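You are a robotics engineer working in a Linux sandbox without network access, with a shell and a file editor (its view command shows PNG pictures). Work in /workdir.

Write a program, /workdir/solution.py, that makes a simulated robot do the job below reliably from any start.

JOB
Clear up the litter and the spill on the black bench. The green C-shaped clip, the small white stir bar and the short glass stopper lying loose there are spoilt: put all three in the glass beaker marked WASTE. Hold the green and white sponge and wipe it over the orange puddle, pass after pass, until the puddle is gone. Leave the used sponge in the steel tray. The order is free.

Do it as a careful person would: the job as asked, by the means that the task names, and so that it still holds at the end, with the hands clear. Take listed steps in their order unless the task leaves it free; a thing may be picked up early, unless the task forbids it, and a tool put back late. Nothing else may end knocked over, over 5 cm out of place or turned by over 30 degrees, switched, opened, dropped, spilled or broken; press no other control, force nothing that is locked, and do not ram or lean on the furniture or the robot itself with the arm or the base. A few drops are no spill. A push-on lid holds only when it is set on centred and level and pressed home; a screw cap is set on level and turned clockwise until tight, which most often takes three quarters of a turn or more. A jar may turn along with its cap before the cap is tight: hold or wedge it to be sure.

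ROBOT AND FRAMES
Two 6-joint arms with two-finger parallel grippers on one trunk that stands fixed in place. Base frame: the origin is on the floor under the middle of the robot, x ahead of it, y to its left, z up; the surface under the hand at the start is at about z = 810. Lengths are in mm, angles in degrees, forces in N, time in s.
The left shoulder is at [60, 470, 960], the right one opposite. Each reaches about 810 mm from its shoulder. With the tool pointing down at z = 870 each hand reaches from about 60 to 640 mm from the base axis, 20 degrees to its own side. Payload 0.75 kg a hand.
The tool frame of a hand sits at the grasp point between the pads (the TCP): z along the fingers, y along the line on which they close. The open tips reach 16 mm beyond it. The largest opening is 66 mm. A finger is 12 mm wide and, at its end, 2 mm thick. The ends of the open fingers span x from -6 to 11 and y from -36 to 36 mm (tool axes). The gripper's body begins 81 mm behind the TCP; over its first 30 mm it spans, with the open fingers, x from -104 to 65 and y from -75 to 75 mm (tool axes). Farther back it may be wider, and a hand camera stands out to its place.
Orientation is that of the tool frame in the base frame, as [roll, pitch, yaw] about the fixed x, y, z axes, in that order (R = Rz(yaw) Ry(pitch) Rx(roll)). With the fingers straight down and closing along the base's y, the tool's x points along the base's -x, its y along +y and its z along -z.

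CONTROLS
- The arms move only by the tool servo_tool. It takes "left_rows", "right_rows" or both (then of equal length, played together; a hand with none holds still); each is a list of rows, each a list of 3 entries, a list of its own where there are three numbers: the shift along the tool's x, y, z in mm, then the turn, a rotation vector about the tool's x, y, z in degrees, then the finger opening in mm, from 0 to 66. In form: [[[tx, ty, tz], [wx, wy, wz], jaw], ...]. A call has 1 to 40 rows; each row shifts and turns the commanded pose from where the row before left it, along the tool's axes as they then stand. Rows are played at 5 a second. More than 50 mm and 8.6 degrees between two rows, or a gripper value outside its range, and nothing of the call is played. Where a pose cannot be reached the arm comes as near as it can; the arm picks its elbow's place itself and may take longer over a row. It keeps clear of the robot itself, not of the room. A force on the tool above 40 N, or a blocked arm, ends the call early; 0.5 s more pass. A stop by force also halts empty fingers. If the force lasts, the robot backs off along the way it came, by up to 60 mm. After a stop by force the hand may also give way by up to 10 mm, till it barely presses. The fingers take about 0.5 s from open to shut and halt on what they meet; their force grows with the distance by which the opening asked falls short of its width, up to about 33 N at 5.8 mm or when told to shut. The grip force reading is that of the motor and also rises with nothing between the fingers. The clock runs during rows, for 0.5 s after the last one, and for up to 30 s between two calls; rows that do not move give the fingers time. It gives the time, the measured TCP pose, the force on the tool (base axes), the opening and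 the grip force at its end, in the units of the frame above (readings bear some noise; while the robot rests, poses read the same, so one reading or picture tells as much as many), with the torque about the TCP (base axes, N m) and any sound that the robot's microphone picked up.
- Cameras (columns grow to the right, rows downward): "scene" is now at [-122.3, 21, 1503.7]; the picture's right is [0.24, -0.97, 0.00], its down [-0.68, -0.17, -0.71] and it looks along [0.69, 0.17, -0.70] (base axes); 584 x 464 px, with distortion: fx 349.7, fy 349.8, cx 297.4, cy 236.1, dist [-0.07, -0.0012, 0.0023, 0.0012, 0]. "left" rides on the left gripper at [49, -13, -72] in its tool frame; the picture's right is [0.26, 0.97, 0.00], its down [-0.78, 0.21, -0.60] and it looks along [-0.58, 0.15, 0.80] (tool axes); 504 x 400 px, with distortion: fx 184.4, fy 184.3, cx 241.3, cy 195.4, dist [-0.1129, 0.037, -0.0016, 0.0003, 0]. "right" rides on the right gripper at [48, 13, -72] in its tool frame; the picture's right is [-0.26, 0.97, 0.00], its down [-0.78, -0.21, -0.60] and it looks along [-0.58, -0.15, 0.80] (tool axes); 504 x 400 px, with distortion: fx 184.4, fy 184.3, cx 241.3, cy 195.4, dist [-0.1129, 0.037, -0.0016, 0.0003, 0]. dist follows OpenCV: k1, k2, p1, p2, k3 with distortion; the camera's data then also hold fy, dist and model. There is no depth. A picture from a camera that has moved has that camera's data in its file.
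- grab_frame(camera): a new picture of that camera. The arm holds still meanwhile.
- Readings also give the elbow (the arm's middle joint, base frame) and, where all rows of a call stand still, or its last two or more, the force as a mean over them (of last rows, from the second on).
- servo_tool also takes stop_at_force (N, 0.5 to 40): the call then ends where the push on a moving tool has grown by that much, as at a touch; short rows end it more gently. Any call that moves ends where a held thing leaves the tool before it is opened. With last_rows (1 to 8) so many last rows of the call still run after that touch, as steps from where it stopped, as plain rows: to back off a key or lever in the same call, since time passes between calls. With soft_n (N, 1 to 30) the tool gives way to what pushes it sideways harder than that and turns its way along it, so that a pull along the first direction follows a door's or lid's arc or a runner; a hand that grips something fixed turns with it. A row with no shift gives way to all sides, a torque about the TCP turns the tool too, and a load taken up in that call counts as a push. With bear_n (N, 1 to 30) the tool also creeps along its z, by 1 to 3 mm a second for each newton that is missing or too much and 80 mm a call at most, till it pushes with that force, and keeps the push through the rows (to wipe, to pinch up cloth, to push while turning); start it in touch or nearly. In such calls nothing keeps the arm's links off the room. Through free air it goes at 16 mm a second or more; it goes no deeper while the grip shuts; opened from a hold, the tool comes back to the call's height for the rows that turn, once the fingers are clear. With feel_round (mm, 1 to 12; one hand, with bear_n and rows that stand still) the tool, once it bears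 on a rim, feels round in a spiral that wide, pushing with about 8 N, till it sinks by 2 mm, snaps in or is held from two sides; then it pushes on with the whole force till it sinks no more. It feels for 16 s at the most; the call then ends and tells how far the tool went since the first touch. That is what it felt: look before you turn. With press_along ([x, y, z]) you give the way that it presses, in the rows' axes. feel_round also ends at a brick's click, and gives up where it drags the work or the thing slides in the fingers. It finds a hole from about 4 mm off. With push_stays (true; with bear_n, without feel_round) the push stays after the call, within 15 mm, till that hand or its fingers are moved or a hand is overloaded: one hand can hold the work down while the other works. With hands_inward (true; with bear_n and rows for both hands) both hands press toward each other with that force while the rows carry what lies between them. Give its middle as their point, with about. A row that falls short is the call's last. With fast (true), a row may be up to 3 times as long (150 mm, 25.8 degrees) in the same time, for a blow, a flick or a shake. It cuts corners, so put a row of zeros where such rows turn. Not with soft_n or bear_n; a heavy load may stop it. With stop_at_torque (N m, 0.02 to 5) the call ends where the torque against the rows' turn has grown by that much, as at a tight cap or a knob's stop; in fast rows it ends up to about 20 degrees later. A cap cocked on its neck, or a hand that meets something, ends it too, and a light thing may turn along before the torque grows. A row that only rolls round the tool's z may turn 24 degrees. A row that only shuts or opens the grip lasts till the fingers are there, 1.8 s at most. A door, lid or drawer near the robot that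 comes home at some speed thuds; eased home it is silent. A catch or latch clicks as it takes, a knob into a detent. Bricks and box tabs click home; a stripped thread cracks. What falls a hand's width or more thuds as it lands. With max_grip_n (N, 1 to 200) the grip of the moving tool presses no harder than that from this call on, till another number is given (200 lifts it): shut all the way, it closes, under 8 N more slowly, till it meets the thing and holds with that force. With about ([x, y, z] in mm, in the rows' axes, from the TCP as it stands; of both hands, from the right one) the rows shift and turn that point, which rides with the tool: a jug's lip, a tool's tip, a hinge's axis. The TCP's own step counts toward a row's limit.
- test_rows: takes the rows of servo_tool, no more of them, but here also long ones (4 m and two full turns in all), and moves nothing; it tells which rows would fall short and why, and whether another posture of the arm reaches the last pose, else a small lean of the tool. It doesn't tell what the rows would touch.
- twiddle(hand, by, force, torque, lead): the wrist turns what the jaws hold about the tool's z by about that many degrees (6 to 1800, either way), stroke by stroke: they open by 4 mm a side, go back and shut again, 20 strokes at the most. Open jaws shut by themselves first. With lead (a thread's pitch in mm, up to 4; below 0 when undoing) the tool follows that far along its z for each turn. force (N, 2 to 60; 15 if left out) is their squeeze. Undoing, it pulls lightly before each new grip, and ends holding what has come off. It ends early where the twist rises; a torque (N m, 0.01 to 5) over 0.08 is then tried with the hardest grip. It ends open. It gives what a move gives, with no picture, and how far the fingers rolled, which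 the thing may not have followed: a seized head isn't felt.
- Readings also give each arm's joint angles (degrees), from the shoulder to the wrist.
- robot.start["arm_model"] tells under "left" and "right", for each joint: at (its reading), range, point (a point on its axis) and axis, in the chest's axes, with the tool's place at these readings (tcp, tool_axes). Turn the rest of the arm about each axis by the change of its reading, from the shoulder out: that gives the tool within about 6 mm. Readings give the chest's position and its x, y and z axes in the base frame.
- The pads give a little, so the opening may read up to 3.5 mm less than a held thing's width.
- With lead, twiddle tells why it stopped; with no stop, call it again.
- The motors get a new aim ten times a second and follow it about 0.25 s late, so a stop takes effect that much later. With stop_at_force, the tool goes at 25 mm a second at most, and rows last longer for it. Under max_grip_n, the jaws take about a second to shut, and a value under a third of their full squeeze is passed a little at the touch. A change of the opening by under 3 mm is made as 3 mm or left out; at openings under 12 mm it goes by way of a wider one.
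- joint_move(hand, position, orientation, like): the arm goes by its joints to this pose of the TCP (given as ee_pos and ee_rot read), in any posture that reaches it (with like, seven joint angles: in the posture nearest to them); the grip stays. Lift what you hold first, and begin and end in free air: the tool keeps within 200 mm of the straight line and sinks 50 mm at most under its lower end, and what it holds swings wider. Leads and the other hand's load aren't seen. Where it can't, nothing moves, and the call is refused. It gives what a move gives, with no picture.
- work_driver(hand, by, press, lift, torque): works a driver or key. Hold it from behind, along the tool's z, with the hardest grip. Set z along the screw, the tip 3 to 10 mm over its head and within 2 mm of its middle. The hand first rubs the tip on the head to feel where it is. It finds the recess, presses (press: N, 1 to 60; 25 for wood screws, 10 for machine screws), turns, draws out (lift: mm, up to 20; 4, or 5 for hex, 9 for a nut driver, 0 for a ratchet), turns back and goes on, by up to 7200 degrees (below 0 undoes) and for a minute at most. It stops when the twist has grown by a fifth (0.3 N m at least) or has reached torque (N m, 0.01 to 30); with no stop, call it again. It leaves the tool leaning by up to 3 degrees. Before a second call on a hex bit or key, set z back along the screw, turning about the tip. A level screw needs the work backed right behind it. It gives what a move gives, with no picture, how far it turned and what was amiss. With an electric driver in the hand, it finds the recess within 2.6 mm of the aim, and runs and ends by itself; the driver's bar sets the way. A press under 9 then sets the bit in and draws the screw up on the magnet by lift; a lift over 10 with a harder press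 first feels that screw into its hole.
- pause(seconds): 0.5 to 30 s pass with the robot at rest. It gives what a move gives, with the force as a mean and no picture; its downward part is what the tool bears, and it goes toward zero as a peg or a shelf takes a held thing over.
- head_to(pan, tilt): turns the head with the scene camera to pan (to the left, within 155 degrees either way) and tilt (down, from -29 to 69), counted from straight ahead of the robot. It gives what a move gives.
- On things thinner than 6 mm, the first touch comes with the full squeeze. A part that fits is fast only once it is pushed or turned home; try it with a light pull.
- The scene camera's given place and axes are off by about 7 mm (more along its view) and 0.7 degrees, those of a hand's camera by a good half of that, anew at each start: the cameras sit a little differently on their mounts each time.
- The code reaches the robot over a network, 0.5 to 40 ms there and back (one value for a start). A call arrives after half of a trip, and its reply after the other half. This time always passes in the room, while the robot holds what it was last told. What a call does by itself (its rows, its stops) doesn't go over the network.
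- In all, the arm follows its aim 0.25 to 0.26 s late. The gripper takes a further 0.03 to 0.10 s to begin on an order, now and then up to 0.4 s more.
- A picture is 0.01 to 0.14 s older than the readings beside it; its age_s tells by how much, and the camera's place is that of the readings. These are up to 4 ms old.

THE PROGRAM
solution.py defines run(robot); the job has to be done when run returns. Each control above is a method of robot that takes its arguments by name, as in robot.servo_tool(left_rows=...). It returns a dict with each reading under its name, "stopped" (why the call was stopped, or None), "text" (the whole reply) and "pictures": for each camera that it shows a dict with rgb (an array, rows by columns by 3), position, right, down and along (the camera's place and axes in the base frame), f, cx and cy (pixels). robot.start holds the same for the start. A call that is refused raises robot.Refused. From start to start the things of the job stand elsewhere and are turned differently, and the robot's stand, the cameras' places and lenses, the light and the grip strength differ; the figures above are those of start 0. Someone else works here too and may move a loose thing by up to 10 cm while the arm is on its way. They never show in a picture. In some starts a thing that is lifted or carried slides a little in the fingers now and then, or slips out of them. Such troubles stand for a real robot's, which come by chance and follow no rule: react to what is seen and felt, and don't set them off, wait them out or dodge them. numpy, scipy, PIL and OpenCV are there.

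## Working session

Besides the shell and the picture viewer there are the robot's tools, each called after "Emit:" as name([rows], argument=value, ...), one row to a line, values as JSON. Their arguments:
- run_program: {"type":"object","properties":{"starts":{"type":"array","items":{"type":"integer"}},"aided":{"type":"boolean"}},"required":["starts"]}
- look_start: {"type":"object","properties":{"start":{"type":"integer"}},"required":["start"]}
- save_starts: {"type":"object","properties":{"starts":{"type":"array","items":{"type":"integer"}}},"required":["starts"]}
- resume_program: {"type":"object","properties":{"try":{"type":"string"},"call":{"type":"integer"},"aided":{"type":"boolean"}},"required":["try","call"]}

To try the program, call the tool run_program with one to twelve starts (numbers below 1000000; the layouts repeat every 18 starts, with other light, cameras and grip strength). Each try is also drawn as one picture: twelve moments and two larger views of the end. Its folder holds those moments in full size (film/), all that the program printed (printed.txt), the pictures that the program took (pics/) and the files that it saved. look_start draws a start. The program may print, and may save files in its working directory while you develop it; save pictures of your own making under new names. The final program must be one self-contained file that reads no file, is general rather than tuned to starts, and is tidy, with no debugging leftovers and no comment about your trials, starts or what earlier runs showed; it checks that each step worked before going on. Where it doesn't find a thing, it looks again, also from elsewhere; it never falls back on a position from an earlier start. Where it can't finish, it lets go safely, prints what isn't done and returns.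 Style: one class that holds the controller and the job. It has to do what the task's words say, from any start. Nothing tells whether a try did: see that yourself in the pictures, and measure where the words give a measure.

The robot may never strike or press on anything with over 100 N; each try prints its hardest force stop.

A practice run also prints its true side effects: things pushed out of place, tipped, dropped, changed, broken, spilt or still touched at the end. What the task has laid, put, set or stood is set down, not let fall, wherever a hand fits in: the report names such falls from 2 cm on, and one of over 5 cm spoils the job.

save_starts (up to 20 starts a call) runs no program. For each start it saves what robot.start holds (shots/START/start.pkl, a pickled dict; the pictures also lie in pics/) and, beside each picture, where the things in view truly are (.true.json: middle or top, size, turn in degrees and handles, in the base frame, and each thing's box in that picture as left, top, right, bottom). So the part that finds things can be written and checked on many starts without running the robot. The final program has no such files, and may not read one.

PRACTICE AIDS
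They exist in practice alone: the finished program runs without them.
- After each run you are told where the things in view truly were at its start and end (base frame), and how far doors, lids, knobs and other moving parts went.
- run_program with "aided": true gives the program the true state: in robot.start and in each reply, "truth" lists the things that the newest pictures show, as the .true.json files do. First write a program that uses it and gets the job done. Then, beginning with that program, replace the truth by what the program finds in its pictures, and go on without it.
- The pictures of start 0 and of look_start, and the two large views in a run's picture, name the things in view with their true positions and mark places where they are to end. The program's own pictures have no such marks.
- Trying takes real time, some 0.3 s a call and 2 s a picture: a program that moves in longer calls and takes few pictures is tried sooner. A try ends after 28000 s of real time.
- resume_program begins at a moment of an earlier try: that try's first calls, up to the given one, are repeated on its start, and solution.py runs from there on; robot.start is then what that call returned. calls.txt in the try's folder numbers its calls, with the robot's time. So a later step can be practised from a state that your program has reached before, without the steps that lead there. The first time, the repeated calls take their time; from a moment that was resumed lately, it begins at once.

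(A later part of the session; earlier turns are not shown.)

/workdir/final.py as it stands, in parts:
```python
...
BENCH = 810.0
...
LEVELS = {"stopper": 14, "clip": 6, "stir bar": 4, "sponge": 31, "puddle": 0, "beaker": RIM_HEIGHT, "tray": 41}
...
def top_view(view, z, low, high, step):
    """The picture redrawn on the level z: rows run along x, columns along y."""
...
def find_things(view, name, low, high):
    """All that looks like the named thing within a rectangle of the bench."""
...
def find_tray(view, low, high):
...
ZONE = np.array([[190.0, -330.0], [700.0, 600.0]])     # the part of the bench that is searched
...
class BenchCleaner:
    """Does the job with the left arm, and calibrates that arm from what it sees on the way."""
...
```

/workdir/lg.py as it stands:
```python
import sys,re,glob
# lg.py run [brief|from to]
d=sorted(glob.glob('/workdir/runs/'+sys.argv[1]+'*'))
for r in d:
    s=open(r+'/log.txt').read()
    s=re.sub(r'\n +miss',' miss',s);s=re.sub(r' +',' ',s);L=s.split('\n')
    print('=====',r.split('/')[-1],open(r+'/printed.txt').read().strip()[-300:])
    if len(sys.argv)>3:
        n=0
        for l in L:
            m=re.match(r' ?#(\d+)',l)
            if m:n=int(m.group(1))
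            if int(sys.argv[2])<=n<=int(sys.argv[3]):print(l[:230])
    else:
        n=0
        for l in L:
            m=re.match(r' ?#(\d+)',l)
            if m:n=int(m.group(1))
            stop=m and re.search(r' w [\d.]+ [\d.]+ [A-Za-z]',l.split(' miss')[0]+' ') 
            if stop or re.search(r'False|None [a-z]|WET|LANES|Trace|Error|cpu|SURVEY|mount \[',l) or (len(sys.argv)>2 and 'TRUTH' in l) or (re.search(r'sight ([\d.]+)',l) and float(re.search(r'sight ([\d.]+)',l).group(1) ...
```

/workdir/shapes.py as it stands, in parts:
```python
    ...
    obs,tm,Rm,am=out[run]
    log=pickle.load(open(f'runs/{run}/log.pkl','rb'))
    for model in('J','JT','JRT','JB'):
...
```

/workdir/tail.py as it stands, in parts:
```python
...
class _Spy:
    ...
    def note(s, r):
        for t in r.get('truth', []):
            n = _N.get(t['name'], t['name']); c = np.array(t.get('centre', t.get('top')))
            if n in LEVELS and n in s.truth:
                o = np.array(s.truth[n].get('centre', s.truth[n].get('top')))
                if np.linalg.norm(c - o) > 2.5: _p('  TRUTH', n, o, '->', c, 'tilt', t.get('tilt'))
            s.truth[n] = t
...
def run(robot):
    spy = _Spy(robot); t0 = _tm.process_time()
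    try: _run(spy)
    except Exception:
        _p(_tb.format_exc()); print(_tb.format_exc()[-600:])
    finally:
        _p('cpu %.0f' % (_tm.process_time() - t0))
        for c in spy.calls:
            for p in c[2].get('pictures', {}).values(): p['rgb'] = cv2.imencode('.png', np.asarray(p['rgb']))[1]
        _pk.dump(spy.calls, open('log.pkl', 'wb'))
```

```bash
cd /workdir && python3 lg.py 009 t
```

```text
===== 009_start1 All done.
1 > calibrate_mount []
6  mount [ 48.1 -11.8 -72. ] share 0.94
14 SURVEY ['stopper', 'clip', 'stir bar', 'sponge', 'puddle', 'beaker', 'tray'] views 4 rays 16
29  TRUTH stopper [428. 9. 828.] -> [428. 11. 883.] tilt 2
30  TRUTH stopper [428. 11. 883.] -> [428. 12. 988.] tilt 4
31  TRUTH stopper [428. 12. 988.] -> [ 435. 335. 1000.] tilt 3
33  TRUTH stopper [ 435. 335. 1000.] -> [441. 338. 969.] tilt 1
35  TRUTH stopper [441. 338. 969.] -> [433. 337. 939.] tilt 1
36  TRUTH stopper [433. 337. 939.] -> [439. 334. 920.] tilt 1
37  TRUTH stopper [439. 334. 920.] -> [443. 336. 910.] tilt 2
38  TRUTH stopper [443. 336. 910.] -> [445. 335. 898.] tilt 1
39  TRUTH stopper [445. 335. 898.] -> [454. 338. 832.] tilt 0
58  TRUTH clip [323. 142. 816.] -> [321. 146. 879.] tilt 2
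59  TRUTH clip [321. 146. 879.] -> [324. 143. 989.] tilt 1
60  TRUTH clip [324. 143. 989.] -> [436. 335. 994.] tilt 12
62  TRUTH clip [436. 335. 994.] -> [438. 337. 963.] tilt 15
64  TRUTH clip [438. 337. 963.] -> [435. 340. 948.] tilt 15
65  TRUTH clip [435. 340. 948.] -> [438. 335. 922.] tilt 14
66  TRUTH clip [438. 335. 922.] -> [441. 335. 913.] tilt 14
67  TRUTH clip [441. 335. 913.] -> [444. 334. 908.] tilt 14
68  TRUTH clip [444. 334. 908.] -> [425. 323. 820.] tilt 180
71  TRUTH tray [ 305. -150. 813.] -> [ 305. -150. 831.] tilt 0
72  TRUTH tray [ 305. -150. 831.] -> [ 305. -150. 813.] tilt None
72  TRUTH tray [ 305. -150. 813.] -> [ 305. -150. 831.] tilt 0
73  TRUTH tray [ 305. -150. 831.] -> [ 305. -150. 813.] tilt None
73  TRUTH tray [ 305. -150. 813.] -> [ 305. -150. 831.] tilt 0
74  TRUTH tray [ 305. -150. 831.] -> [ 305. -150. 813.] tilt None
74  TRUTH tray [ 305. -150. 813.] -> [ 305. -150. 831.] tilt 0
75  TRUTH tray [ 305. -150. 831.] -> [ 305. -150. 813.] tilt None
75  TRUTH tray [ 305. -150. 813.] -> [ 305. -150. 831.] tilt 0
76  TRUTH tray [ 305. -150. 831.] -> [ 305. -150. 813.] tilt None
76  TRUTH tray [ 305. -150. 813.] -> [ 305. -150. 831.] tilt 0
77  TRUTH tray [ 305. -150. 831.] -> [ 305. -150. 813.] tilt None
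77  TRUTH tray [ 305. -150. 813.] -> [ 305. -150. 831.] tilt 0
78  TRUTH tray [ 305. -150. 831.] -> [ 305. -150. 813.] tilt None
78  TRUTH tray [ 305. -150. 813.] -> [ 305. -150. 831.] tilt 0
79  TRUTH tray [ 305. -150. 831.] -> [ 305. -150. 813.] tilt None
79  TRUTH tray [ 305. -150. 813.] -> [ 305. -150. 831.] tilt 0
80  TRUTH tray [ 305. -150. 831.] -> [ 305. -150. 813.] tilt None
80  TRUTH tray [ 305. -150. 813.] -> [ 305. -150. 831.] tilt 0
81  TRUTH tray [ 305. -150. 831.] -> [ 305. -150. 813.] tilt None
81  TRUTH tray [ 305. -150. 813.] -> [ 305. -150. 831.] tilt 0
82  TRUTH tray [ 305. -150. 831.] -> [ 305. -150. 813.] tilt None
82  TRUTH tray [ 305. -150. 813.] -> [ 305. -150. 831.] tilt 0
83  TRUTH tray [ 305. -150. 831.] -> [ 305. -150. 813.] tilt None
83  TRUTH tray [ 305. -150. 813.] -> [ 305. -150. 831.] tilt 0
84  TRUTH tray [ 305. -150. 831.] -> [ 305. -150. 813.] tilt None
84  TRUTH tray [ 305. -150. 813.] -> [ 305. -150. 831.] tilt 0
85  TRUTH tray [ 305. -150. 831.] -> [ 305. -150. 813.] tilt None
85  TRUTH tray [ 305. -150. 813.] -> [ 305. -150. 831.] tilt 0
86  TRUTH tray [ 305. -150. 831.] -> [ 305. -150. 813.] tilt None
86  TRUTH tray [ 305. -150. 813.] -> [ 305. -150. 831.] tilt 0
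87  TRUTH stir bar [276. 87. 814.] -> [274. 92. 875.] tilt 2
87  TRUTH tray [ 305. -150. 831.] -> [ 305. -150. 813.] tilt None
87  TRUTH tray [ 305. -150. 813.] -> [ 305. -150. 831.] tilt 0
88  TRUTH stir bar [274. 92. 875.] -> [278. 88. 992.] tilt 1
88  TRUTH tray [ 305. -150. 831.] -> [ 305. -150. 813.] tilt None
88  TRUTH tray [ 305. -150. 813.] -> [ 305. -150. 831.] tilt 0
89  TRUTH stir bar [278. 88. 992.] -> [429. 337. 989.] tilt 12
89  TRUTH tray [ 305. -150. 831.] -> [ 305. -150. 813.] tilt None
91  TRUTH stir bar [429. 337. 989.] -> [438. 337. 966.] tilt 16
93  TRUTH stir bar [438. 337. 966.] -> [431. 338. 941.] tilt 15
94  TRUTH stir bar [431. 338. 941.] -> [437. 337. 919.] tilt 14
95  TRUTH stir bar [437. 337. 919.] -> [440. 336. 905.] tilt 15
96  TRUTH stir bar [440. 336. 905.] -> [443. 334. 891.] tilt 14
97  TRUTH clip [425. 323. 820.] -> [424. 329. 820.] tilt 180
97  TRUTH stir bar [443. 334. 891.] -> [447. 358. 818.] tilt 127
117  TRUTH sponge [264. 291. 826.] -> [262. 297. 891.] tilt None
118  TRUTH sponge [262. 297. 891.] -> [265. 294. 989.] tilt None
119  TRUTH sponge [265. 294. 989.] -> [ 301. 443. 1073.] tilt None
121  WET 7582.5 [405.1 171.9]
121  LANES [13, 14, 15] [30, 30, 30] lean 28
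121  TRUTH sponge [ 301. 443. 1073.] -> [357. 146. 987.] tilt None
122  TRUTH sponge [357. 146. 987.] -> [349. 144. 866.] tilt None
123  TRUTH sponge [349. 144. 866.] -> [349. 147. 840.] tilt None
124  TRUTH sponge [349. 147. 840.] -> [347. 149. 830.] tilt None
125  TRUTH sponge [347. 149. 830.] -> [347. 149. 827.] tilt None
128  TRUTH sponge [347. 148. 826.] -> [353. 151. 826.] tilt None
131  TRUTH sponge [353. 150. 826.] -> [346. 150. 864.] tilt None
132  TRUTH sponge [346. 150. 864.] -> [369. 123. 878.] tilt None
133  TRUTH sponge [369. 123. 878.] -> [371. 123. 844.] tilt None
134  TRUTH sponge [371. 123. 844.] -> [370. 127. 829.] tilt None
135  TRUTH sponge [370. 127. 829.] -> [369. 125. 827.] tilt None
138  TRUTH sponge [368. 125. 826.] -> [373. 132. 826.] tilt None
141  TRUTH sponge [375. 134. 826.] -> [365. 134. 865.] tilt None
142  TRUTH sponge [365. 134. 865.] -> [388. 98. 881.] tilt None
143  TRUTH sponge [388. 98. 881.] -> [392. 99. 865.] tilt None
144  TRUTH sponge [392. 99. 865.] -> [390. 102. 841.] tilt None
145  TRUTH sponge [390. 102. 841.] -> [390. 103. 829.] tilt None
150  TRUTH sponge [389. 102. 826.] -> [395. 109. 826.] tilt None
151  TRUTH sponge [395. 109. 826.] -> [397. 112. 826.] tilt None
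153  TRUTH sponge [396. 114. 826.] -> [384. 112. 859.] tilt None
154  TRUTH sponge [384. 112. 859.] -> [384. 115. 939.] tilt None
155  TRUTH sponge [384. 115. 939.] -> [382. 115. 988.] tilt None
156  TRUTH sponge [382. 115. 988.] -> [ 298. 446. 1061.] tilt None
158  WET 0.0 
158  TRUTH sponge [ 298. 446. 1062.] -> [ 312. -138. 985.] tilt None
158  TRUTH tray [ 305. -150. 813.] -> [ 305. -150. 831.] tilt 0
159  TRUTH sponge [ 312. -138. 985.] -> [ 303. -140. 987.] tilt None
159  TRUTH tray [ 305. -150. 831.] -> [ 305. -150. 813.] tilt None
159  TRUTH tray [ 305. -150. 813.] -> [ 305. -150. 831.] tilt 0
160  TRUTH tray [ 305. -150. 831.] -> [ 305. -150. 813.] tilt None
160  TRUTH tray [ 305. -150. 813.] -> [ 305. -150. 831.] tilt 0
161  sight None tray [ 307.9 -148.2] yaw 91 grown 8.1 misfit 1.34 merit 0.68 whole 1 ERR [2.9 1.8]
161  TRUTH sponge [ 303. -140. 987.] -> [ 304. -139. 875.] tilt None
161  TRUTH tray [ 305. -150. 831.] -> [ 305. -150. 813.] tilt None
161  TRUTH tray [ 305. -150. 813.] -> [ 305. -150. 831.] tilt 0
162  TRUTH sponge [ 304. -139. 875.] -> [ 304. -141. 846.] tilt None
162  TRUTH tray [ 305. -150. 831.] -> [ 305. -150. 813.] tilt None
162  TRUTH tray [ 305. -150. 813.] -> [ 305. -150. 831.] tilt 0
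163  TRUTH sponge [ 304. -141. 846.] -> [ 304. -141. 835.] tilt None
163  TRUTH tray [ 305. -150. 831.] -> [ 305. -150. 813.] tilt None
163  TRUTH tray [ 305. -150. 813.] -> [ 305. -150. 831.] tilt 0
164  TRUTH sponge [ 304. -141. 835.] -> [ 304. -140. 832.] tilt None
164  TRUTH tray [ 305. -150. 831.] -> [ 305. -150. 813.] tilt None
164  TRUTH tray [ 305. -150. 813.] -> [ 305. -150. 831.] tilt 0
165  TRUTH tray [ 305. -150. 831.] -> [ 305. -150. 813.] tilt None
165  TRUTH tray [ 305. -150. 813.] -> [ 305. -150. 831.] tilt 0
166  TRUTH tray [ 305. -150. 831.] -> [ 305. -150. 813.] tilt None
166  TRUTH tray [ 305. -150. 813.] -> [ 305. -150. 831.] tilt 0
167  TRUTH tray [ 305. -150. 831.] -> [ 305. -150. 813.] tilt None
167  TRUTH tray [ 305. -150. 813.] -> [ 305. -150. 831.] tilt 0
168  TRUTH tray [ 305. -150. 831.] -> [ 305. -150. 813.] tilt None
168  TRUTH tray [ 305. -150. 813.] -> [ 305. -150. 831.] tilt 0
169  TRUTH tray [ 305. -150. 831.] -> [ 305. -150. 813.] tilt None
169  TRUTH tray [ 305. -150. 813.] -> [ 305. -150. 831.] tilt 0
170  TRUTH tray [ 305. -150. 831.] -> [ 305. -150. 813.] tilt None
170  TRUTH tray [ 305. -150. 813.] -> [ 305. -150. 831.] tilt 0
171  TRUTH tray [ 305. -150. 831.] -> [ 305. -150. 813.] tilt None
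180  TRUTH tray [ 305. -150. 813.] -> [ 305. -150. 831.] tilt 0
181  TRUTH tray [ 305. -150. 831.] -> [ 305. -150. 813.] tilt None
181  TRUTH tray [ 305. -150. 813.] -> [ 305. -150. 831.] tilt 0
182  TRUTH tray [ 305. -150. 831.] -> [ 305. -150. 813.] tilt None
188  TRUTH tray [ 305. -150. 813.] -> [ 305. -150. 831.] tilt 0
189  TRUTH tray [ 305. -150. 831.] -> [ 305. -150. 813.] tilt None
189  TRUTH tray [ 305. -150. 813.] -> [ 305. -150. 831.] tilt 0
190  TRUTH tray [ 305. -150. 831.] -> [ 305. -150. 813.] tilt None
190  TRUTH tray [ 305. -150. 813.] -> [ 305. -150. 831.] tilt 0
191 SURVEY ['sponge', 'tray'] views 9 rays 40
191 cpu 24
===== 009_start3 All done.
0  TRUTH tray [ 305. -100. 813.] -> [ 305. -100. 831.] tilt 0
0  TRUTH tray [ 305. -100. 831.] -> [ 305. -100. 813.] tilt None
2 > calibrate_mount []
7  mount [ 48.4 -12.7 -69.8] share 0.97
15 SURVEY ['stopper', 'clip', 'stir bar', 'sponge', 'puddle', 'beaker', 'tray'] views 4 rays 16
15  TRUTH tray [ 305. -100. 813.] -> [ 305. -100. 831.] tilt 0
16  TRUTH tray [ 305. -100. 831.] -> [ 305. -100. 813.] tilt None
16  TRUTH tray [ 305. -100. 813.] -> [ 305. -100. 831.] tilt 0
17  TRUTH tray [ 305. -100. 831.] -> [ 305. -100. 813.] tilt None
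17  TRUTH tray [ 305. -100. 813.] -> [ 305. -100. 831.] tilt 0
18  TRUTH tray [ 305. -100. 831.] -> [ 305. -100. 813.] tilt None
18  TRUTH tray [ 305. -100. 813.] -> [ 305. -100. 831.] tilt 0
19  TRUTH tray [ 305. -100. 831.] -> [ 305. -100. 813.] tilt None
19  TRUTH tray [ 305. -100. 813.] -> [ 305. -100. 831.] tilt 0
20  TRUTH tray [ 305. -100. 831.] -> [ 305. -100. 813.] tilt None
20  TRUTH tray [ 305. -100. 813.] -> [ 305. -100. 831.] tilt 0
21  TRUTH tray [ 305. -100. 831.] -> [ 305. -100. 813.] tilt None
21  TRUTH tray [ 305. -100. 813.] -> [ 305. -100. 831.] tilt 0
22  TRUTH tray [ 305. -100. 831.] -> [ 305. -100. 813.] tilt None
22  TRUTH tray [ 305. -100. 813.] -> [ 305. -100. 831.] tilt 0
23  TRUTH tray [ 305. -100. 831.] -> [ 305. -100. 813.] tilt None
23  TRUTH tray [ 305. -100. 813.] -> [ 305. -100. 831.] tilt 0
24  TRUTH tray [ 305. -100. 831.] -> [ 305. -100. 813.] tilt None
24  TRUTH tray [ 305. -100. 813.] -> [ 305. -100. 831.] tilt 0
25  TRUTH tray [ 305. -100. 831.] -> [ 305. -100. 813.] tilt None
25  TRUTH tray [ 305. -100. 813.] -> [ 305. -100. 831.] tilt 0
26  TRUTH tray [ 305. -100. 831.] -> [ 305. -100. 813.] tilt None
26  TRUTH tray [ 305. -100. 813.] -> [ 305. -100. 831.] tilt 0
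27  TRUTH tray [ 305. -100. 831.] -> [ 305. -100. 813.] tilt None
27  TRUTH tray [ 305. -100. 813.] -> [ 305. -100. 831.] tilt 0
28  TRUTH tray [ 305. -100. 831.] -> [ 305. -100. 813.] tilt None
28  TRUTH tray [ 305. -100. 813.] -> [ 305. -100. 831.] tilt 0
29  TRUTH tray [ 305. -100. 831.] -> [ 305. -100. 813.] tilt None
29  TRUTH tray [ 305. -100. 813.] -> [ 305. -100. 831.] tilt 0
30  TRUTH stopper [267. 63. 828.] -> [264. 67. 887.] tilt 2
30  TRUTH tray [ 305. -100. 831.] -> [ 305. -100. 813.] tilt None
30  TRUTH tray [ 305. -100. 813.] -> [ 305. -100. 831.] tilt 0
31  TRUTH stopper [264. 67. 887.] -> [266. 64. 987.] tilt 0
31  TRUTH tray [ 305. -100. 831.] -> [ 305. -100. 813.] tilt None
31  TRUTH tray [ 305. -100. 813.] -> [ 305. -100. 831.] tilt 0
32  TRUTH stopper [266. 64. 987.] -> [408. 344. 988.] tilt 16
32  TRUTH tray [ 305. -100. 831.] -> [ 305. -100. 813.] tilt None
33  TRUTH stopper [408. 344. 988.] -> [411. 356. 987.] tilt 15
35  TRUTH stopper [411. 356. 987.] -> [412. 356. 962.] tilt 16
37  TRUTH stopper [412. 356. 962.] -> [407. 358. 937.] tilt 15
38  TRUTH stopper [407. 358. 937.] -> [410. 356. 916.] tilt 14
39  TRUTH stopper [410. 356. 916.] -> [414. 355. 906.] tilt 15
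40  TRUTH stopper [414. 355. 906.] -> [417. 354. 894.] tilt 15
41  TRUTH beaker [412. 356. 863.] -> [422. 353. 863.] tilt 0
41  TRUTH stopper [417. 354. 894.] -> [413. 354. 828.] tilt 101
60  TRUTH clip [405. 119. 816.] -> [400. 122. 874.] tilt 2
61  TRUTH clip [400. 122. 874.] -> [404. 119. 991.] tilt 0
62  TRUTH clip [404. 119. 991.] -> [407. 351. 993.] tilt 16
64  sight 10.5 beaker [413.3 354.2] yaw 0 grown 0.8 misfit 0.78 merit 0.66 whole 1 ERR [-8.7 1.2]
64  TRUTH clip [407. 351. 993.] -> [420. 356. 966.] tilt 16
66  TRUTH clip [420. 356. 966.] -> [414. 356. 940.] tilt 14
67  TRUTH clip [414. 356. 940.] -> [419. 354. 920.] tilt 14
68  TRUTH clip [419. 354. 920.] -> [421. 353. 913.] tilt 15
69  TRUTH clip [421. 353. 913.] -> [423. 353. 905.] tilt 14
70  TRUTH clip [423. 353. 905.] -> [422. 377. 829.] tilt 90
70  TRUTH stopper [413. 355. 828.] -> [412. 351. 828.] tilt 101
74  TRUTH tray [ 305. -100. 813.] -> [ 305. -100. 831.] tilt 0
75  TRUTH tray [ 305. -100. 831.] -> [ 305. -100. 813.] tilt None
75  TRUTH tray [ 305. -100. 813.] -> [ 305. -100. 831.] tilt 0
76  TRUTH tray [ 305. -100. 831.] -> [ 305. -100. 813.] tilt None
76  TRUTH tray [ 305. -100. 813.] -> [ 305. -100. 831.] tilt 0
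77  TRUTH tray [ 305. -100. 831.] -> [ 305. -100. 813.] tilt None
77  TRUTH tray [ 305. -100. 813.] -> [ 305. -100. 831.] tilt 0
78  TRUTH tray [ 305. -100. 831.] -> [ 305. -100. 813.] tilt None
78  TRUTH tray [ 305. -100. 813.] -> [ 305. -100. 831.] tilt 0
79  TRUTH tray [ 305. -100. 831.] -> [ 305. -100. 813.] tilt None
79  TRUTH tray [ 305. -100. 813.] -> [ 305. -100. 831.] tilt 0
80  TRUTH tray [ 305. -100. 831.] -> [ 305. -100. 813.] tilt None
80  TRUTH tray [ 305. -100. 813.] -> [ 305. -100. 831.] tilt 0
81  TRUTH tray [ 305. -100. 831.] -> [ 305. -100. 813.] tilt None
81  TRUTH tray [ 305. -100. 813.] -> [ 305. -100. 831.] tilt 0
82  TRUTH tray [ 305. -100. 831.] -> [ 305. -100. 813.] tilt None
82  TRUTH tray [ 305. -100. 813.] -> [ 305. -100. 831.] tilt 0
83  TRUTH tray [ 305. -100. 831.] -> [ 305. -100. 813.] tilt None
83  TRUTH tray [ 305. -100. 813.] -> [ 305. -100. 831.] tilt 0
84  TRUTH tray [ 305. -100. 831.] -> [ 305. -100. 813.] tilt None
84  TRUTH tray [ 305. -100. 813.] -> [ 305. -100. 831.] tilt 0
85  TRUTH tray [ 305. -100. 831.] -> [ 305. -100. 813.] tilt None
85  TRUTH tray [ 305. -100. 813.] -> [ 305. -100. 831.] tilt 0
86  TRUTH tray [ 305. -100. 831.] -> [ 305. -100. 813.] tilt None
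86  TRUTH tray [ 305. -100. 813.] -> [ 305. -100. 831.] tilt 0
87  TRUTH tray [ 305. -100. 831.] -> [ 305. -100. 813.] tilt None
87  TRUTH tray [ 305. -100. 813.] -> [ 305. -100. 831.] tilt 0
88  TRUTH stir bar [381. 48. 814.] -> [377. 53. 868.] tilt 2
88  TRUTH tray [ 305. -100. 831.] -> [ 305. -100. 813.] tilt None
88  TRUTH tray [ 305. -100. 813.] -> [ 305. -100. 831.] tilt 0
89  TRUTH stir bar [377. 53. 868.] -> [381. 48. 991.] tilt 6
89  TRUTH tray [ 305. -100. 831.] -> [ 305. -100. 813.] tilt None
89  TRUTH tray [ 305. -100. 813.] -> [ 305. -100. 831.] tilt 0
90  TRUTH stir bar [381. 48. 991.] -> [418. 345. 991.] tilt 16
90  TRUTH tray [ 305. -100. 831.] -> [ 305. -100. 813.] tilt None
< truncated 24 characters > 345. 991.] -> [418. 357. 990.] tilt 15
93  TRUTH stir bar [418. 357. 990.] -> [423. 354. 964.] tilt 15
95  TRUTH stir bar [423. 354. 964.] -> [417. 354. 938.] tilt 15
96  TRUTH stir bar [417. 354. 938.] -> [420. 353. 921.] tilt 14
97  TRUTH stir bar [420. 353. 921.] -> [424. 352. 906.] tilt 14
98  TRUTH stir bar [424. 352. 906.] -> [428. 352. 892.] tilt 14
99  TRUTH stir bar [428. 352. 892.] -> [438. 342. 818.] tilt 109
119  TRUTH sponge [282. 222. 826.] -> [276. 225. 889.] tilt None
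120  TRUTH sponge [276. 225. 889.] -> [282. 221. 986.] tilt None
121  TRUTH sponge [282. 221. 986.] -> [ 304. 439. 1068.] tilt None
122  TRUTH sponge [ 304. 439. 1068.] -> [ 310. 452. 1063.] tilt None
124  WET 7263.0 [397.1 215.7]
124  LANES [10, 11, 12] [60, 60, 60] lean 16
124  TRUTH sponge [ 310. 452. 1063.] -> [355. 213. 984.] tilt None
125  TRUTH sponge [355. 213. 984.] -> [354. 195. 986.] tilt None
126  TRUTH sponge [354. 195. 986.] -> [358. 191. 872.] tilt None
127  TRUTH sponge [358. 191. 872.] -> [353. 196. 839.] tilt None
128  TRUTH sponge [353. 196. 839.] -> [352. 194. 828.] tilt None
133  TRUTH sponge [352. 194. 826.] -> [358. 201. 826.] tilt None
136  TRUTH sponge [358. 203. 826.] -> [346. 204. 863.] tilt None
137  TRUTH sponge [346. 204. 863.] -> [373. 173. 876.] tilt None
138  TRUTH sponge [373. 173. 876.] -> [378. 169. 845.] tilt None
139  TRUTH sponge [378. 169. 845.] -> [373. 176. 829.] tilt None
144  TRUTH sponge [373. 175. 826.] -> [377. 181. 826.] tilt None
147  TRUTH sponge [376. 181. 826.] -> [366. 181. 861.] tilt None
148  TRUTH sponge [366. 181. 861.] -> [393. 152. 878.] tilt None
149  TRUTH sponge [393. 152. 878.] -> [399. 151. 846.] tilt None
150  TRUTH sponge [399. 151. 846.] -> [394. 155. 830.] tilt None
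151  TRUTH sponge [394. 155. 830.] -> [394. 154. 827.] tilt None
155  TRUTH sponge [394. 154. 826.] -> [398. 162. 826.] tilt None
158  TRUTH sponge [398. 161. 826.] -> [387. 160. 859.] tilt None
159  TRUTH sponge [387. 160. 859.] -> [385. 159. 938.] tilt None
160  TRUTH sponge [385. 159. 938.] -> [386. 159. 989.] tilt None
161  TRUTH sponge [386. 159. 989.] -> [ 308. 439. 1069.] tilt None
162  TRUTH sponge [ 308. 439. 1069.] -> [ 309. 452. 1069.] tilt None
164  WET 0.0 
164  TRUTH sponge [ 309. 452. 1069.] -> [318. -69. 974.] tilt None
164  TRUTH tray [ 305. -100. 813.] -> [ 305. -100. 831.] tilt 0
165  TRUTH sponge [318. -69. 974.] -> [307. -91. 979.] tilt None
165  TRUTH tray [ 305. -100. 831.] -> [ 305. -100. 813.] tilt None
165  TRUTH tray [ 305. -100. 813.] -> [ 305. -100. 831.] tilt 0
166  TRUTH tray [ 305. -100. 831.] -> [ 305. -100. 813.] tilt None
166  TRUTH tray [ 305. -100. 813.] -> [ 305. -100. 831.] tilt 0
167  sight None tray [ 301.3 -102.4] yaw 91 grown 6.9 misfit 1.46 merit 0.72 whole 1 ERR [-3.7 -2.4]
167  TRUTH sponge [307. -91. 979.] -> [304. -90. 882.] tilt None
167  TRUTH tray [ 305. -100. 831.] -> [ 305. -100. 813.] tilt None
167  TRUTH tray [ 305. -100. 813.] -> [ 305. -100. 831.] tilt 0
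168  TRUTH sponge [304. -90. 882.] -> [306. -92. 853.] tilt None
168  TRUTH tray [ 305. -100. 831.] -> [ 305. -100. 813.] tilt None
168  TRUTH tray [ 305. -100. 813.] -> [ 305. -100. 831.] tilt 0
169  TRUTH sponge [306. -92. 853.] -> [305. -89. 833.] tilt None
169  TRUTH tray [ 305. -100. 831.] -> [ 305. -100. 813.] tilt None
169  TRUTH tray [ 305. -100. 813.] -> [ 305. -100. 831.] tilt 0
170  TRUTH tray [ 305. -100. 831.] -> [ 305. -100. 813.] tilt None
170  TRUTH tray [ 305. -100. 813.] -> [ 305. -100. 831.] tilt 0
171  TRUTH tray [ 305. -100. 831.] -> [ 305. -100. 813.] tilt None
171  TRUTH tray [ 305. -100. 813.] -> [ 305. -100. 831.] tilt 0
172  TRUTH tray [ 305. -100. 831.] -> [ 305. -100. 813.] tilt None
172  TRUTH tray [ 305. -100. 813.] -> [ 305. -100. 831.] tilt 0
173  TRUTH tray [ 305. -100. 831.] -> [ 305. -100. 813.] tilt None
173  TRUTH tray [ 305. -100. 813.] -> [ 305. -100. 831.] tilt 0
174  TRUTH tray [ 305. -100. 831.] -> [ 305. -100. 813.] tilt None
174  TRUTH tray [ 305. -100. 813.] -> [ 305. -100. 831.] tilt 0
175  TRUTH tray [ 305. -100. 831.] -> [ 305. -100. 813.] tilt None
184  TRUTH tray [ 305. -100. 813.] -> [ 305. -100. 831.] tilt 0
185  TRUTH tray [ 305. -100. 831.] -> [ 305. -100. 813.] tilt None
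185  TRUTH tray [ 305. -100. 813.] -> [ 305. -100. 831.] tilt 0
186  TRUTH tray [ 305. -100. 831.] -> [ 305. -100. 813.] tilt None
192  TRUTH tray [ 305. -100. 813.] -> [ 305. -100. 831.] tilt 0
193  TRUTH tray [ 305. -100. 831.] -> [ 305. -100. 813.] tilt None
193  TRUTH tray [ 305. -100. 813.] -> [ 305. -100. 831.] tilt 0
194  TRUTH tray [ 305. -100. 831.] -> [ 305. -100. 813.] tilt None
194  TRUTH tray [ 305. -100. 813.] -> [ 305. -100. 831.] tilt 0
195 SURVEY ['sponge', 'tray'] views 9 rays 38
195 cpu 24
===== 009_start8 Not done: the sponge is not in the tray
1 > calibrate_mount []
6  mount [ 51.2 -16. -71.4] share 0.94
14 SURVEY ['stopper', 'clip', 'stir bar', 'sponge', 'puddle', 'beaker', 'tray'] views 4 rays 17
29  TRUTH stopper [425. 72. 828.] -> [422. 75. 883.] tilt 2
30  TRUTH stopper [422. 75. 883.] -> [423. 71. 991.] tilt 8
31  TRUTH stopper [423. 71. 991.] -> [574. 209. 995.] tilt 20
33  TRUTH stopper [574. 209. 995.] -> [579. 211. 956.] tilt 15
35  TRUTH stopper [579. 211. 956.] -> [572. 212. 931.] tilt 13
36  TRUTH stopper [572. 212. 931.] -> [576. 210. 911.] tilt 13
37  TRUTH stopper [576. 210. 911.] -> [577. 208. 894.] tilt 12
38  TRUTH stopper [577. 208. 894.] -> [578. 207. 883.] tilt 12
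39  TRUTH beaker [573. 211. 863.] -> [580. 207. 863.] tilt 0
39  TRUTH stopper [578. 207. 883.] -> [564. 218. 832.] tilt 0
42  TRUTH tray [ 305. -150. 813.] -> [ 305. -150. 831.] tilt 0
43  TRUTH tray [ 305. -150. 831.] -> [ 305. -150. 813.] tilt None
43  TRUTH tray [ 305. -150. 813.] -> [ 305. -150. 831.] tilt 0
44  TRUTH tray [ 305. -150. 831.] -> [ 305. -150. 813.] tilt None
44  TRUTH tray [ 305. -150. 813.] -> [ 305. -150. 831.] tilt 0
45  TRUTH tray [ 305. -150. 831.] -> [ 305. -150. 813.] tilt None
45  TRUTH tray [ 305. -150. 813.] -> [ 305. -150. 831.] tilt 0
46  TRUTH tray [ 305. -150. 831.] -> [ 305. -150. 813.] tilt None
46  TRUTH tray [ 305. -150. 813.] -> [ 305. -150. 831.] tilt 0
47  TRUTH clip [294. 90. 816.] -> [296. 33. 816.] tilt 0
47  TRUTH tray [ 305. -150. 831.] -> [ 305. -150. 813.] tilt None
47  TRUTH tray [ 305. -150. 813.] -> [ 305. -150. 831.] tilt 0
48  TRUTH tray [ 305. -150. 831.] -> [ 305. -150. 813.] tilt None
48  TRUTH tray [ 305. -150. 813.] -> [ 305. -150. 831.] tilt 0
49  sight None clip [291. 85.5] yaw -146 grown 0.5 misfit 0.30 merit 0.86 whole 1 ERR [-5. 52.5]
49 < pick False
49  TRUTH clip [296. 33. 816.] -> [298. -7. 816.] tilt 0
49  TRUTH tray [ 305. -150. 831.] -> [ 305. -150. 813.] tilt None
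49  TRUTH tray [ 305. -150. 813.] -> [ 305. -150. 831.] tilt 0
50  TRUTH tray [ 305. -150. 831.] -> [ 305. -150. 813.] tilt None
50  TRUTH tray [ 305. -150. 813.] -> [ 305. -150. 831.] tilt 0
51  TRUTH tray [ 305. -150. 831.] -> [ 305. -150. 813.] tilt None
60 SURVEY ['clip', 'beaker'] views 4 rays 37
60  TRUTH tray [ 305. -150. 813.] -> [ 305. -150. 831.] tilt 0
61  TRUTH tray [ 305. -150. 831.] -> [ 305. -150. 813.] tilt None
61  TRUTH tray [ 305. -150. 813.] -> [ 305. -150. 831.] tilt 0
62  TRUTH tray [ 305. -150. 831.] -> [ 305. -150. 813.] tilt None
62  TRUTH tray [ 305. -150. 813.] -> [ 305. -150. 831.] tilt 0
63  TRUTH tray [ 305. -150. 831.] -> [ 305. -150. 813.] tilt None
63  TRUTH tray [ 305. -150. 813.] -> [ 305. -150. 831.] tilt 0
64  TRUTH tray [ 305. -150. 831.] -> [ 305. -150. 813.] tilt None
64  TRUTH tray [ 305. -150. 813.] -> [ 305. -150. 831.] tilt 0
65  TRUTH tray [ 305. -150. 831.] -> [ 305. -150. 813.] tilt None
65  TRUTH tray [ 305. -150. 813.] -> [ 305. -150. 831.] tilt 0
66  TRUTH tray [ 305. -150. 831.] -> [ 305. -150. 813.] tilt None
66  TRUTH tray [ 305. -150. 813.] -> [ 305. -150. 831.] tilt 0
67  TRUTH tray [ 305. -150. 831.] -> [ 305. -150. 813.] tilt None
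67  TRUTH tray [ 305. -150. 813.] -> [ 305. -150. 831.] tilt 0
68  TRUTH tray [ 305. -150. 831.] -> [ 305. -150. 813.] tilt None
68  TRUTH tray [ 305. -150. 813.] -> [ 305. -150. 831.] tilt 0
69  TRUTH tray [ 305. -150. 831.] -> [ 305. -150. 813.] tilt None
69  TRUTH tray [ 305. -150. 813.] -> [ 305. -150. 831.] tilt 0
70  TRUTH tray [ 305. -150. 831.] -> [ 305. -154. 813.] tilt None
70  TRUTH tray [ 305. -154. 813.] -> [ 305. -154. 831.] tilt 0
71  TRUTH tray [ 305. -154. 831.] -> [ 305. -155. 813.] tilt None
71  TRUTH tray [ 305. -155. 813.] -> [ 305. -155. 831.] tilt 0
72  TRUTH tray [ 305. -155. 831.] -> [ 305. -156. 813.] tilt None
72  TRUTH tray [ 305. -156. 813.] -> [ 305. -156. 831.] tilt 0
73  TRUTH tray [ 305. -156. 831.] -> [ 305. -156. 813.] tilt None
73  TRUTH tray [ 305. -156. 813.] -> [ 305. -156. 831.] tilt 0
74  TRUTH tray [ 305. -156. 831.] -> [ 305. -156. 813.] tilt None
74  TRUTH tray [ 305. -156. 813.] -> [ 305. -156. 831.] tilt 0
75  TRUTH clip [298. -6. 816.] -> [293. -2. 869.] tilt 3
75  TRUTH tray [ 305. -156. 831.] -> [ 305. -156. 813.] tilt None
75  TRUTH tray [ 305. -156. 813.] -> [ 305. -156. 831.] tilt 0
76  TRUTH clip [293. -2. 869.] -> [295. -6. 990.] tilt 4
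76  TRUTH tray [ 305. -156. 831.] -> [ 305. -156. 813.] tilt None
76  TRUTH tray [ 305. -156. 813.] -> [ 305. -156. 831.] tilt 0
77  TRUTH clip [295. -6. 990.] -> [ 574. 207. 1005.] tilt 6
77  TRUTH tray [ 305. -156. 831.] -> [ 305. -156. 813.] tilt None
78  TRUTH clip [ 574. 207. 1005.] -> [579. 211. 990.] tilt 3
80  TRUTH clip [579. 211. 990.] -> [577. 208. 955.] tilt 2
82  TRUTH clip [577. 208. 955.] -> [575. 209. 932.] tilt 2
83  TRUTH clip [575. 209. 932.] -> [577. 208. 925.] tilt 1
84  TRUTH clip [577. 208. 925.] -> [579. 206. 921.] tilt 1
85  TRUTH clip [579. 206. 921.] -> [578. 207. 902.] tilt 2
86  TRUTH clip [578. 207. 902.] -> [592. 194. 820.] tilt 180
104  TRUTH stir bar [323. 144. 814.] -> [318. 147. 875.] tilt 5
105  TRUTH stir bar [318. 147. 875.] -> [322. 143. 991.] tilt 5
106  TRUTH stir bar [322. 143. 991.] -> [ 581. 205. 1008.] tilt 22
107  TRUTH stir bar [ 581. 205. 1008.] -> [581. 210. 993.] tilt 20
109  TRUTH stir bar [581. 210. 993.] -> [577. 208. 952.] tilt 15
111  TRUTH stir bar [577. 208. 952.] -> [574. 209. 926.] tilt 14
112  TRUTH stir bar [574. 209. 926.] -> [579. 207. 923.] tilt 15
113  TRUTH stir bar [579. 207. 923.] -> [581. 206. 917.] tilt 16
114  TRUTH stir bar [581. 206. 917.] -> [584. 205. 897.] tilt 16
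115  TRUTH clip [592. 194. 820.] -> [587. 198. 820.] tilt 180
115  TRUTH stir bar [584. 205. 897.] -> [587. 195. 825.] tilt 127
135  TRUTH sponge [361. 319. 826.] -> [357. 319. 889.] tilt None
136  TRUTH sponge [357. 319. 889.] -> [361. 317. 986.] tilt None
137  TRUTH sponge [361. 317. 986.] -> [ 307. 449. 1069.] tilt None
139  sight 5.9 tray [ 300.8 -163. ] yaw 90 grown 8.0 misfit 1.67 merit 0.58 whole 1 ERR [-4.2 -7. ]
139  WET 7812.0 [403.1 161.4]
139  LANES [15, 15, 14] [0, 0, 0] lean 28
139  TRUTH sponge [ 307. 449. 1069.] -> [343. 161. 995.] tilt None
140  TRUTH sponge [343. 161. 995.] -> [356. 148. 870.] tilt None
141  TRUTH sponge [356. 148. 870.] -> [350. 150. 839.] tilt None
142  TRUTH sponge [350. 150. 839.] -> [347. 149. 829.] tilt None
147  TRUTH sponge [348. 148. 826.] -> [355. 155. 826.] tilt None
150  TRUTH sponge [355. 156. 826.] -> [340. 156. 862.] tilt None
151  TRUTH sponge [340. 156. 862.] -> [370. 124. 878.] tilt None
152  TRUTH sponge [370. 124. 878.] -> [373. 122. 844.] tilt None
153  TRUTH sponge [373. 122. 844.] -> [368. 123. 830.] tilt None
154  TRUTH sponge [368. 123. 830.] -> [369. 123. 827.] tilt None
158  TRUTH sponge [369. 124. 826.] -> [376. 133. 826.] tilt None
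160  TRUTH sponge [377. 135. 826.] -> [375. 133. 826.] tilt None
161  TRUTH sponge [375. 133. 826.] -> [363. 133. 860.] tilt None
162  TRUTH sponge [363. 133. 860.] -> [391. 101. 881.] tilt None
163  TRUTH sponge [391. 101. 881.] -> [391. 102. 864.] tilt None
164  TRUTH sponge [391. 102. 864.] -> [393. 98. 845.] tilt None
165  TRUTH sponge [393. 98. 845.] -> [389. 100. 829.] tilt None
170  TRUTH sponge [390. 102. 826.] -> [397. 110. 826.] tilt None
173  TRUTH sponge [399. 111. 826.] -> [385. 110. 856.] tilt None
174  TRUTH sponge [385. 110. 856.] -> [382. 108. 934.] tilt None
175  TRUTH sponge [382. 108. 934.] -> [382. 108. 989.] tilt None
176  TRUTH sponge [382. 108. 989.] -> [ 305. 445. 1065.] tilt None
177  TRUTH sponge [ 305. 445. 1065.] -> [ 296. 457. 1066.] tilt None
179  WET 0.0 
179  TRUTH sponge [ 296. 457. 1066.] -> [ 308. -125. 984.] tilt None
179  TRUTH tray [ 305. -156. 813.] -> [ 305. -156. 831.] tilt 0
180  TRUTH sponge [ 308. -125. 984.] -> [ 304. -139. 985.] tilt None
180  TRUTH tray [ 305. -156. 831.] -> [ 305. -156. 813.] tilt None
180  TRUTH tray [ 305. -156. 813.] -> [ 305. -156. 831.] tilt 0
181  TRUTH tray [ 305. -156. 831.] -> [ 305. -156. 813.] tilt None
181  TRUTH tray [ 305. -156. 813.] -> [ 305. -156. 831.] tilt 0
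182  sight None tray [ 300.7 -163.1] yaw 90 grown 8.0 misfit 1.58 merit 0.61 whole 1 ERR [-4.3 -7.1]
182  TRUTH sponge [ 304. -139. 985.] -> [ 303. -140. 873.] tilt None
182  TRUTH tray [ 305. -156. 831.] -> [ 305. -156. 813.] tilt None
182  TRUTH tray [ 305. -156. 813.] -> [ 305. -156. 831.] tilt 0
183  TRUTH sponge [ 303. -140. 873.] -> [ 301. -142. 849.] tilt None
183  TRUTH tray [ 305. -156. 831.] -> [ 305. -156. 813.] tilt None
183  TRUTH tray [ 305. -156. 813.] -> [ 305. -156. 831.] tilt 0
184  TRUTH sponge [ 301. -142. 849.] -> [ 304. -139. 834.] tilt None
184  TRUTH tray [ 305. -156. 831.] -> [ 305. -156. 813.] tilt None
184  TRUTH tray [ 305. -156. 813.] -> [ 305. -156. 831.] tilt 0
185  TRUTH tray [ 305. -156. 831.] -> [ 305. -156. 813.] tilt None
185  TRUTH tray [ 305. -156. 813.] -> [ 305. -156. 831.] tilt 0
186  TRUTH tray [ 305. -156. 831.] -> [ 305. -156. 813.] tilt None
186  TRUTH tray [ 305. -156. 813.] -> [ 305. -156. 831.] tilt 0
187  TRUTH tray [ 305. -156. 831.] -> [ 305. -156. 813.] tilt None
187  TRUTH tray [ 305. -156. 813.] -> [ 305. -156. 831.] tilt 0
188  TRUTH tray [ 305. -156. 831.] -> [ 305. -156. 813.] tilt None
188  TRUTH tray [ 305. -156. 813.] -> [ 305. -156. 831.] tilt 0
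189  TRUTH sponge [ 304. -139. 830.] -> [ 300. -136. 830.] tilt None
189  TRUTH tray [ 305. -156. 831.] -> [ 305. -156. 813.] tilt None
189  TRUTH tray [ 305. -156. 813.] -> [ 305. -156. 831.] tilt 0
190  TRUTH tray [ 305. -156. 831.] -> [ 305. -156. 813.] tilt None
190  TRUTH tray [ 305. -156. 813.] -> [ 305. -156. 831.] tilt 0
191  TRUTH tray [ 305. -156. 831.] -> [ 305. -156. 813.] tilt None
200  TRUTH tray [ 305. -156. 813.] -> [ 305. -156. 831.] tilt 0
201  TRUTH tray [ 305. -156. 831.] -> [ 305. -156. 813.] tilt None
201  TRUTH tray [ 305. -156. 813.] -> [ 305. -156. 831.] tilt 0
202  TRUTH tray [ 305. -156. 831.] -> [ 305. -156. 813.] tilt None
208  TRUTH tray [ 305. -156. 813.] -> [ 305. -156. 831.] tilt 0
209  TRUTH tray [ 305. -156. 831.] -> [ 305. -156. 813.] tilt None
209  TRUTH tray [ 305. -156. 813.] -> [ 305. -156. 831.] tilt 0
210 SURVEY ['sponge', 'tray'] views 9 rays 53
210 cpu 29
```

View /workdir/runs/009_start8/film.png

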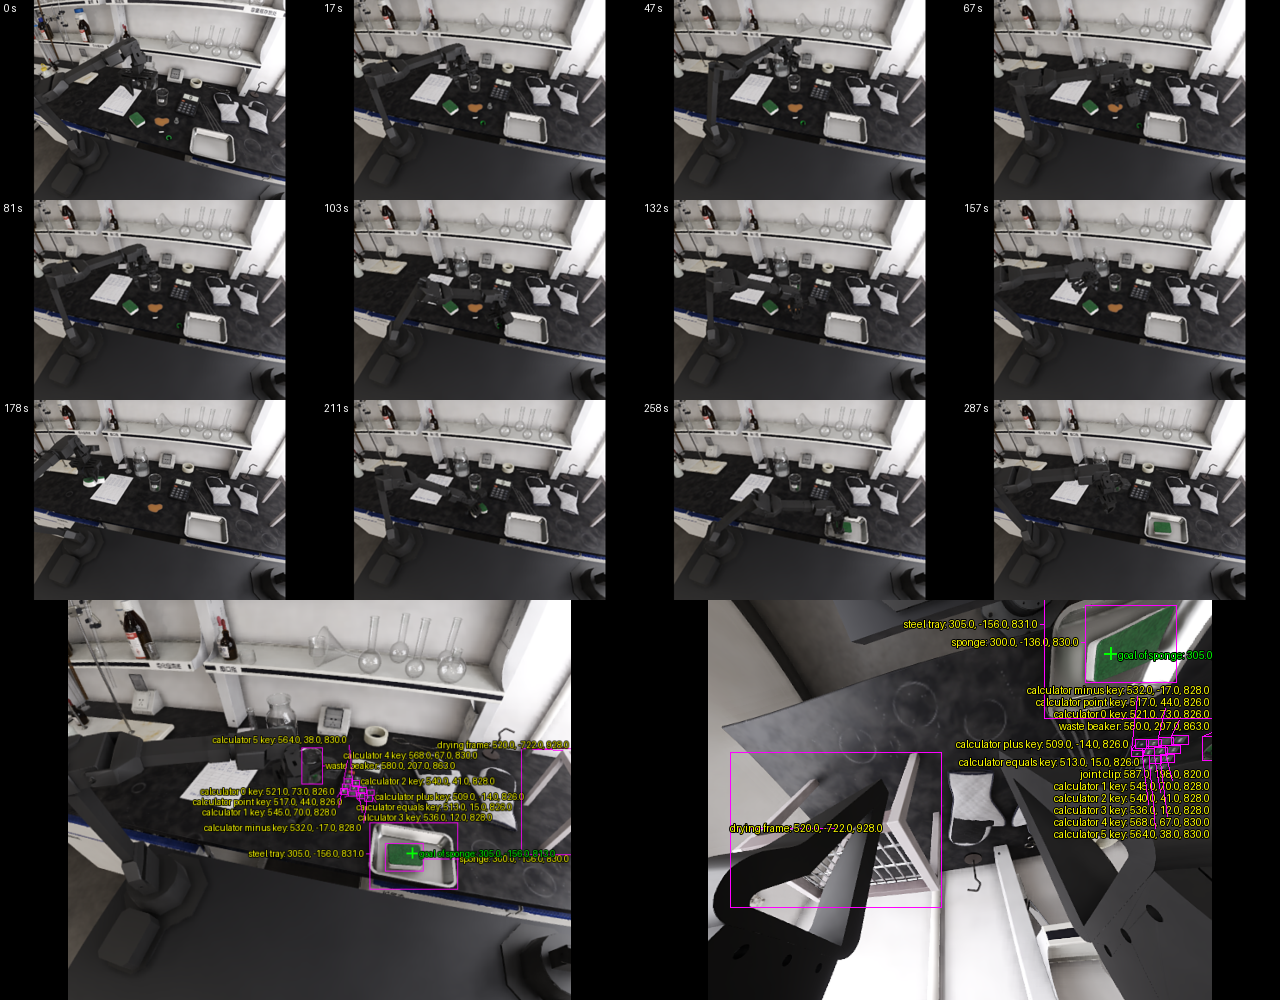

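```bash
cd /workdir && python3 - <<'EOF'
s=open('tail.py').read()
s=s.replace("""            if n in LEVELS and n in s.truth:""","""            if n == 'tray' and 'top' not in t: continue
            if n in LEVELS and n in s.truth:""")
open('tail.py','w').write(s)
s=open('lg.py').read()
s=s.replace("(len(sys.argv)>2 and 'TRUTH' in l)","('TRUTH' in l and re.search(sys.argv[2] if len(sys.argv)>2 else 'TRUTH (beaker|tray)',l))").replace("|mount \\[","|share 0.[0-7]").replace("r'False|None [a-z]|WET|LANES|Trace|Error|cpu|SURVEY","r'False|None [a-z]|WET|LANES|Trace|Error|SURVEY")
open('lg.py','w').write(s)
EOF
cat > replay.py <<'EOF'
import pickle,glob,sys,importlib
import numpy as np,cv2
sys.path.insert(0,'/workdir')
import final as F
from final import *
np.set_printoptions(suppress=True,linewidth=220,precision=1)
class Stop(BaseException): pass
class Fake:
    class Refused(Exception): pass
    def __init__(s,run,upto):
        s.L=pickle.load(open(glob.glob('/workdir/runs/'+run+'*')[0]+'/log.pkl','rb'));s.n=0;s.upto=upto
        for c in s.L:
            for p in c[2].get('pictures',{}).values(): p['rgb']=cv2.imdecode(p['rgb'],1)
        s.start=s.L[0][2]
    def __getattr__(s,n):
        def f(**k):
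            if s.n>=s.upto or s.n+1>=len(s.L): raise Stop()
            s.n+=1
            if s.L[s.n][0]!=n: print('diverged at',s.n,n,s.L[s.n][0]);raise Stop()
            return s.L[s.n][2]
        return f
def replay(run,upto):
    r=Fake(run,upto);c=BenchCleaner(r);c.views={};g=c.look
    def look(*a):
        v=g(*a);c.views[r.n]=v;return v
    c.look=look
    try:c.run()
    except Stop:pass
    return c
def show(im,name='/workdir/my/m.png'): cv2.imwrite(name,np.clip(im,0,255).astype('u1')[...,::-1] if im.ndim==3 else im)
def desc(f): return ' '.join('%s=%s'%(k,np.round(v,2) if np.ndim(v)==0 else v) for k,v in vars(f).items() if k in('xy','yaw','grown','misfit','whole','area','peak','merit','score','share'))
EOF
python3 - <<'EOF'
from replay import *
c=replay('009_start8',999)
print([t for t in c.robot.L[182][2]['truth'] if 'tray' in t['name']])
ims=[]
for n,v in c.views.items():
    if n>=179:
        print(n,'tray',[desc(f) for f in find_tray(v,*ZONE)],'sponge',[desc(f) for f in find_things(v,'sponge',*ZONE)])
        t=top_view(v,BENCH+41,(150,-330),(480,30),1.2);ims.append(t.rgb*(.5+.5*t.free[...,None]))
show(np.vstack([np.hstack(ims[:4]),np.hstack(ims[4:8])]))
EOF
python3 lg.py 009_start8 66 74 | grep -v TRUTH
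```

```text
Not done: the sponge is not in the tray
[{'name': 'steel tray', 'top': [305.0, -156.0, 813.0], 'size': [170.0, 110.0], 'yaw': -90.0}, {'name': 'steel tray', 'centre': [305.0, -156.0, 831.0], 'size': [220.0, 160.0, 42.0], 'yaw': -90.0, 'tilt': 0, 'foot_top_z': [810.0, 852.0]}]
===== 009_start8 Not done: the sponge is not in the tray
 #66 t95 2 [298.9 -7.2 851.7] F [ 2. -4.2 5.1] w 51.0 0.0 miss [1.6 1. 0.3] tip z 27.0 reach 532
 #67 pic left
 sight 1.1 clip [294.9 -11.1] yaw -143 grown -0.3 misfit 0.45 merit 0.53 whole 1 ERR [-3.1 -4.1]
 #68 t96 2 [298. -3. 842.6] F [-12.3 18.6 0.2] w 51.0 0.0 miss [ 2.8 -4.3 0.7] tip z 19.0 reach 533
 #69 t97 2 [298.5 -3.8 842.5] F [-7.9 14.6 1.6] w 51.0 0.1 miss [ 1.9 -0.4 0.2] tip z 18.9 reach 533
 #70 t98 2 [299.3 -5.3 839.4] F [-10.2 17.8 2.4] w 50.7 0.0 miss [0.6 0.6 0.2] tip z 15.8 reach 534
 #71 t99 2 [302. -8.4 835.2] F [1. 0.7 6.8] w 51.0 0.1 miss [4.5 4.3 0.9] tip z 11.5 reach 534
 #72 t100 2 [299.5 -6. 828.6] F [ 2.9 -3. 5.6] w 51.0 0.1 miss [1.1 0.4 0.4] tip z 4.9 reach 532
 #73 t100 2 [298. -5. 824.9] F [-6.9 12.2 3.7] w 51.0 0.1 miss [ 0.9 -1.3 0.3] tip z 1.2 reach 532
 #74 t103 3 [298.3 -5.5 824.8] F [1.5 0.5 6.7] w 29.6 12.4 Traceback (most recent call last):
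  File "<stdin>", line 7, in <module>
  File "/workdir/replay.py", line 31, in desc
    def desc(f): return ' '.join('%s=%s'%(k,np.round(v,2) if np.ndim(v)==0 else v) for k,v in vars(f).items() if k in('xy','yaw','grown','misfit','whole','area','peak','merit','score','share'))
                        ~~~~~~~~^^^^^^^^^^^^^^^^^^^^^^^^^^^^^^^^^^^^^^^^^^^^^^^^^^^^^^^^^^^^^^^^^^^^^^^^^^^^^^^^^^^^^^^^^^^^^^^^^^^^^^^^^^^^^^^^^^^^^^^^^^^^^^^^^^^^^^^^^^^^^^^^^^^^^^^^^^^^^^^^^
  File "/workdir/replay.py", line 31, in <genexpr>
    def desc(f): return ' '.join('%s=%s'%(k,np.round(v,2) if np.ndim(v)==0 else v) for k,v in vars(f).items() if k in('xy','yaw','grown','misfit','whole','area','peak','merit','score','share'))
                                            ~~~~~~~~^^^^^
    return _wrapfunc(a, 'round', decimals=decimals, out=out)
    return _wrapit(obj, method, *args, **kwds)
    result = getattr(arr, method)(*args, **kwds)
numpy._core._exceptions._UFuncOutputCastingError: Cannot cast ufunc 'multiply' output from dtype('float64') to dtype('bool') with casting rule 'same_kind'
```

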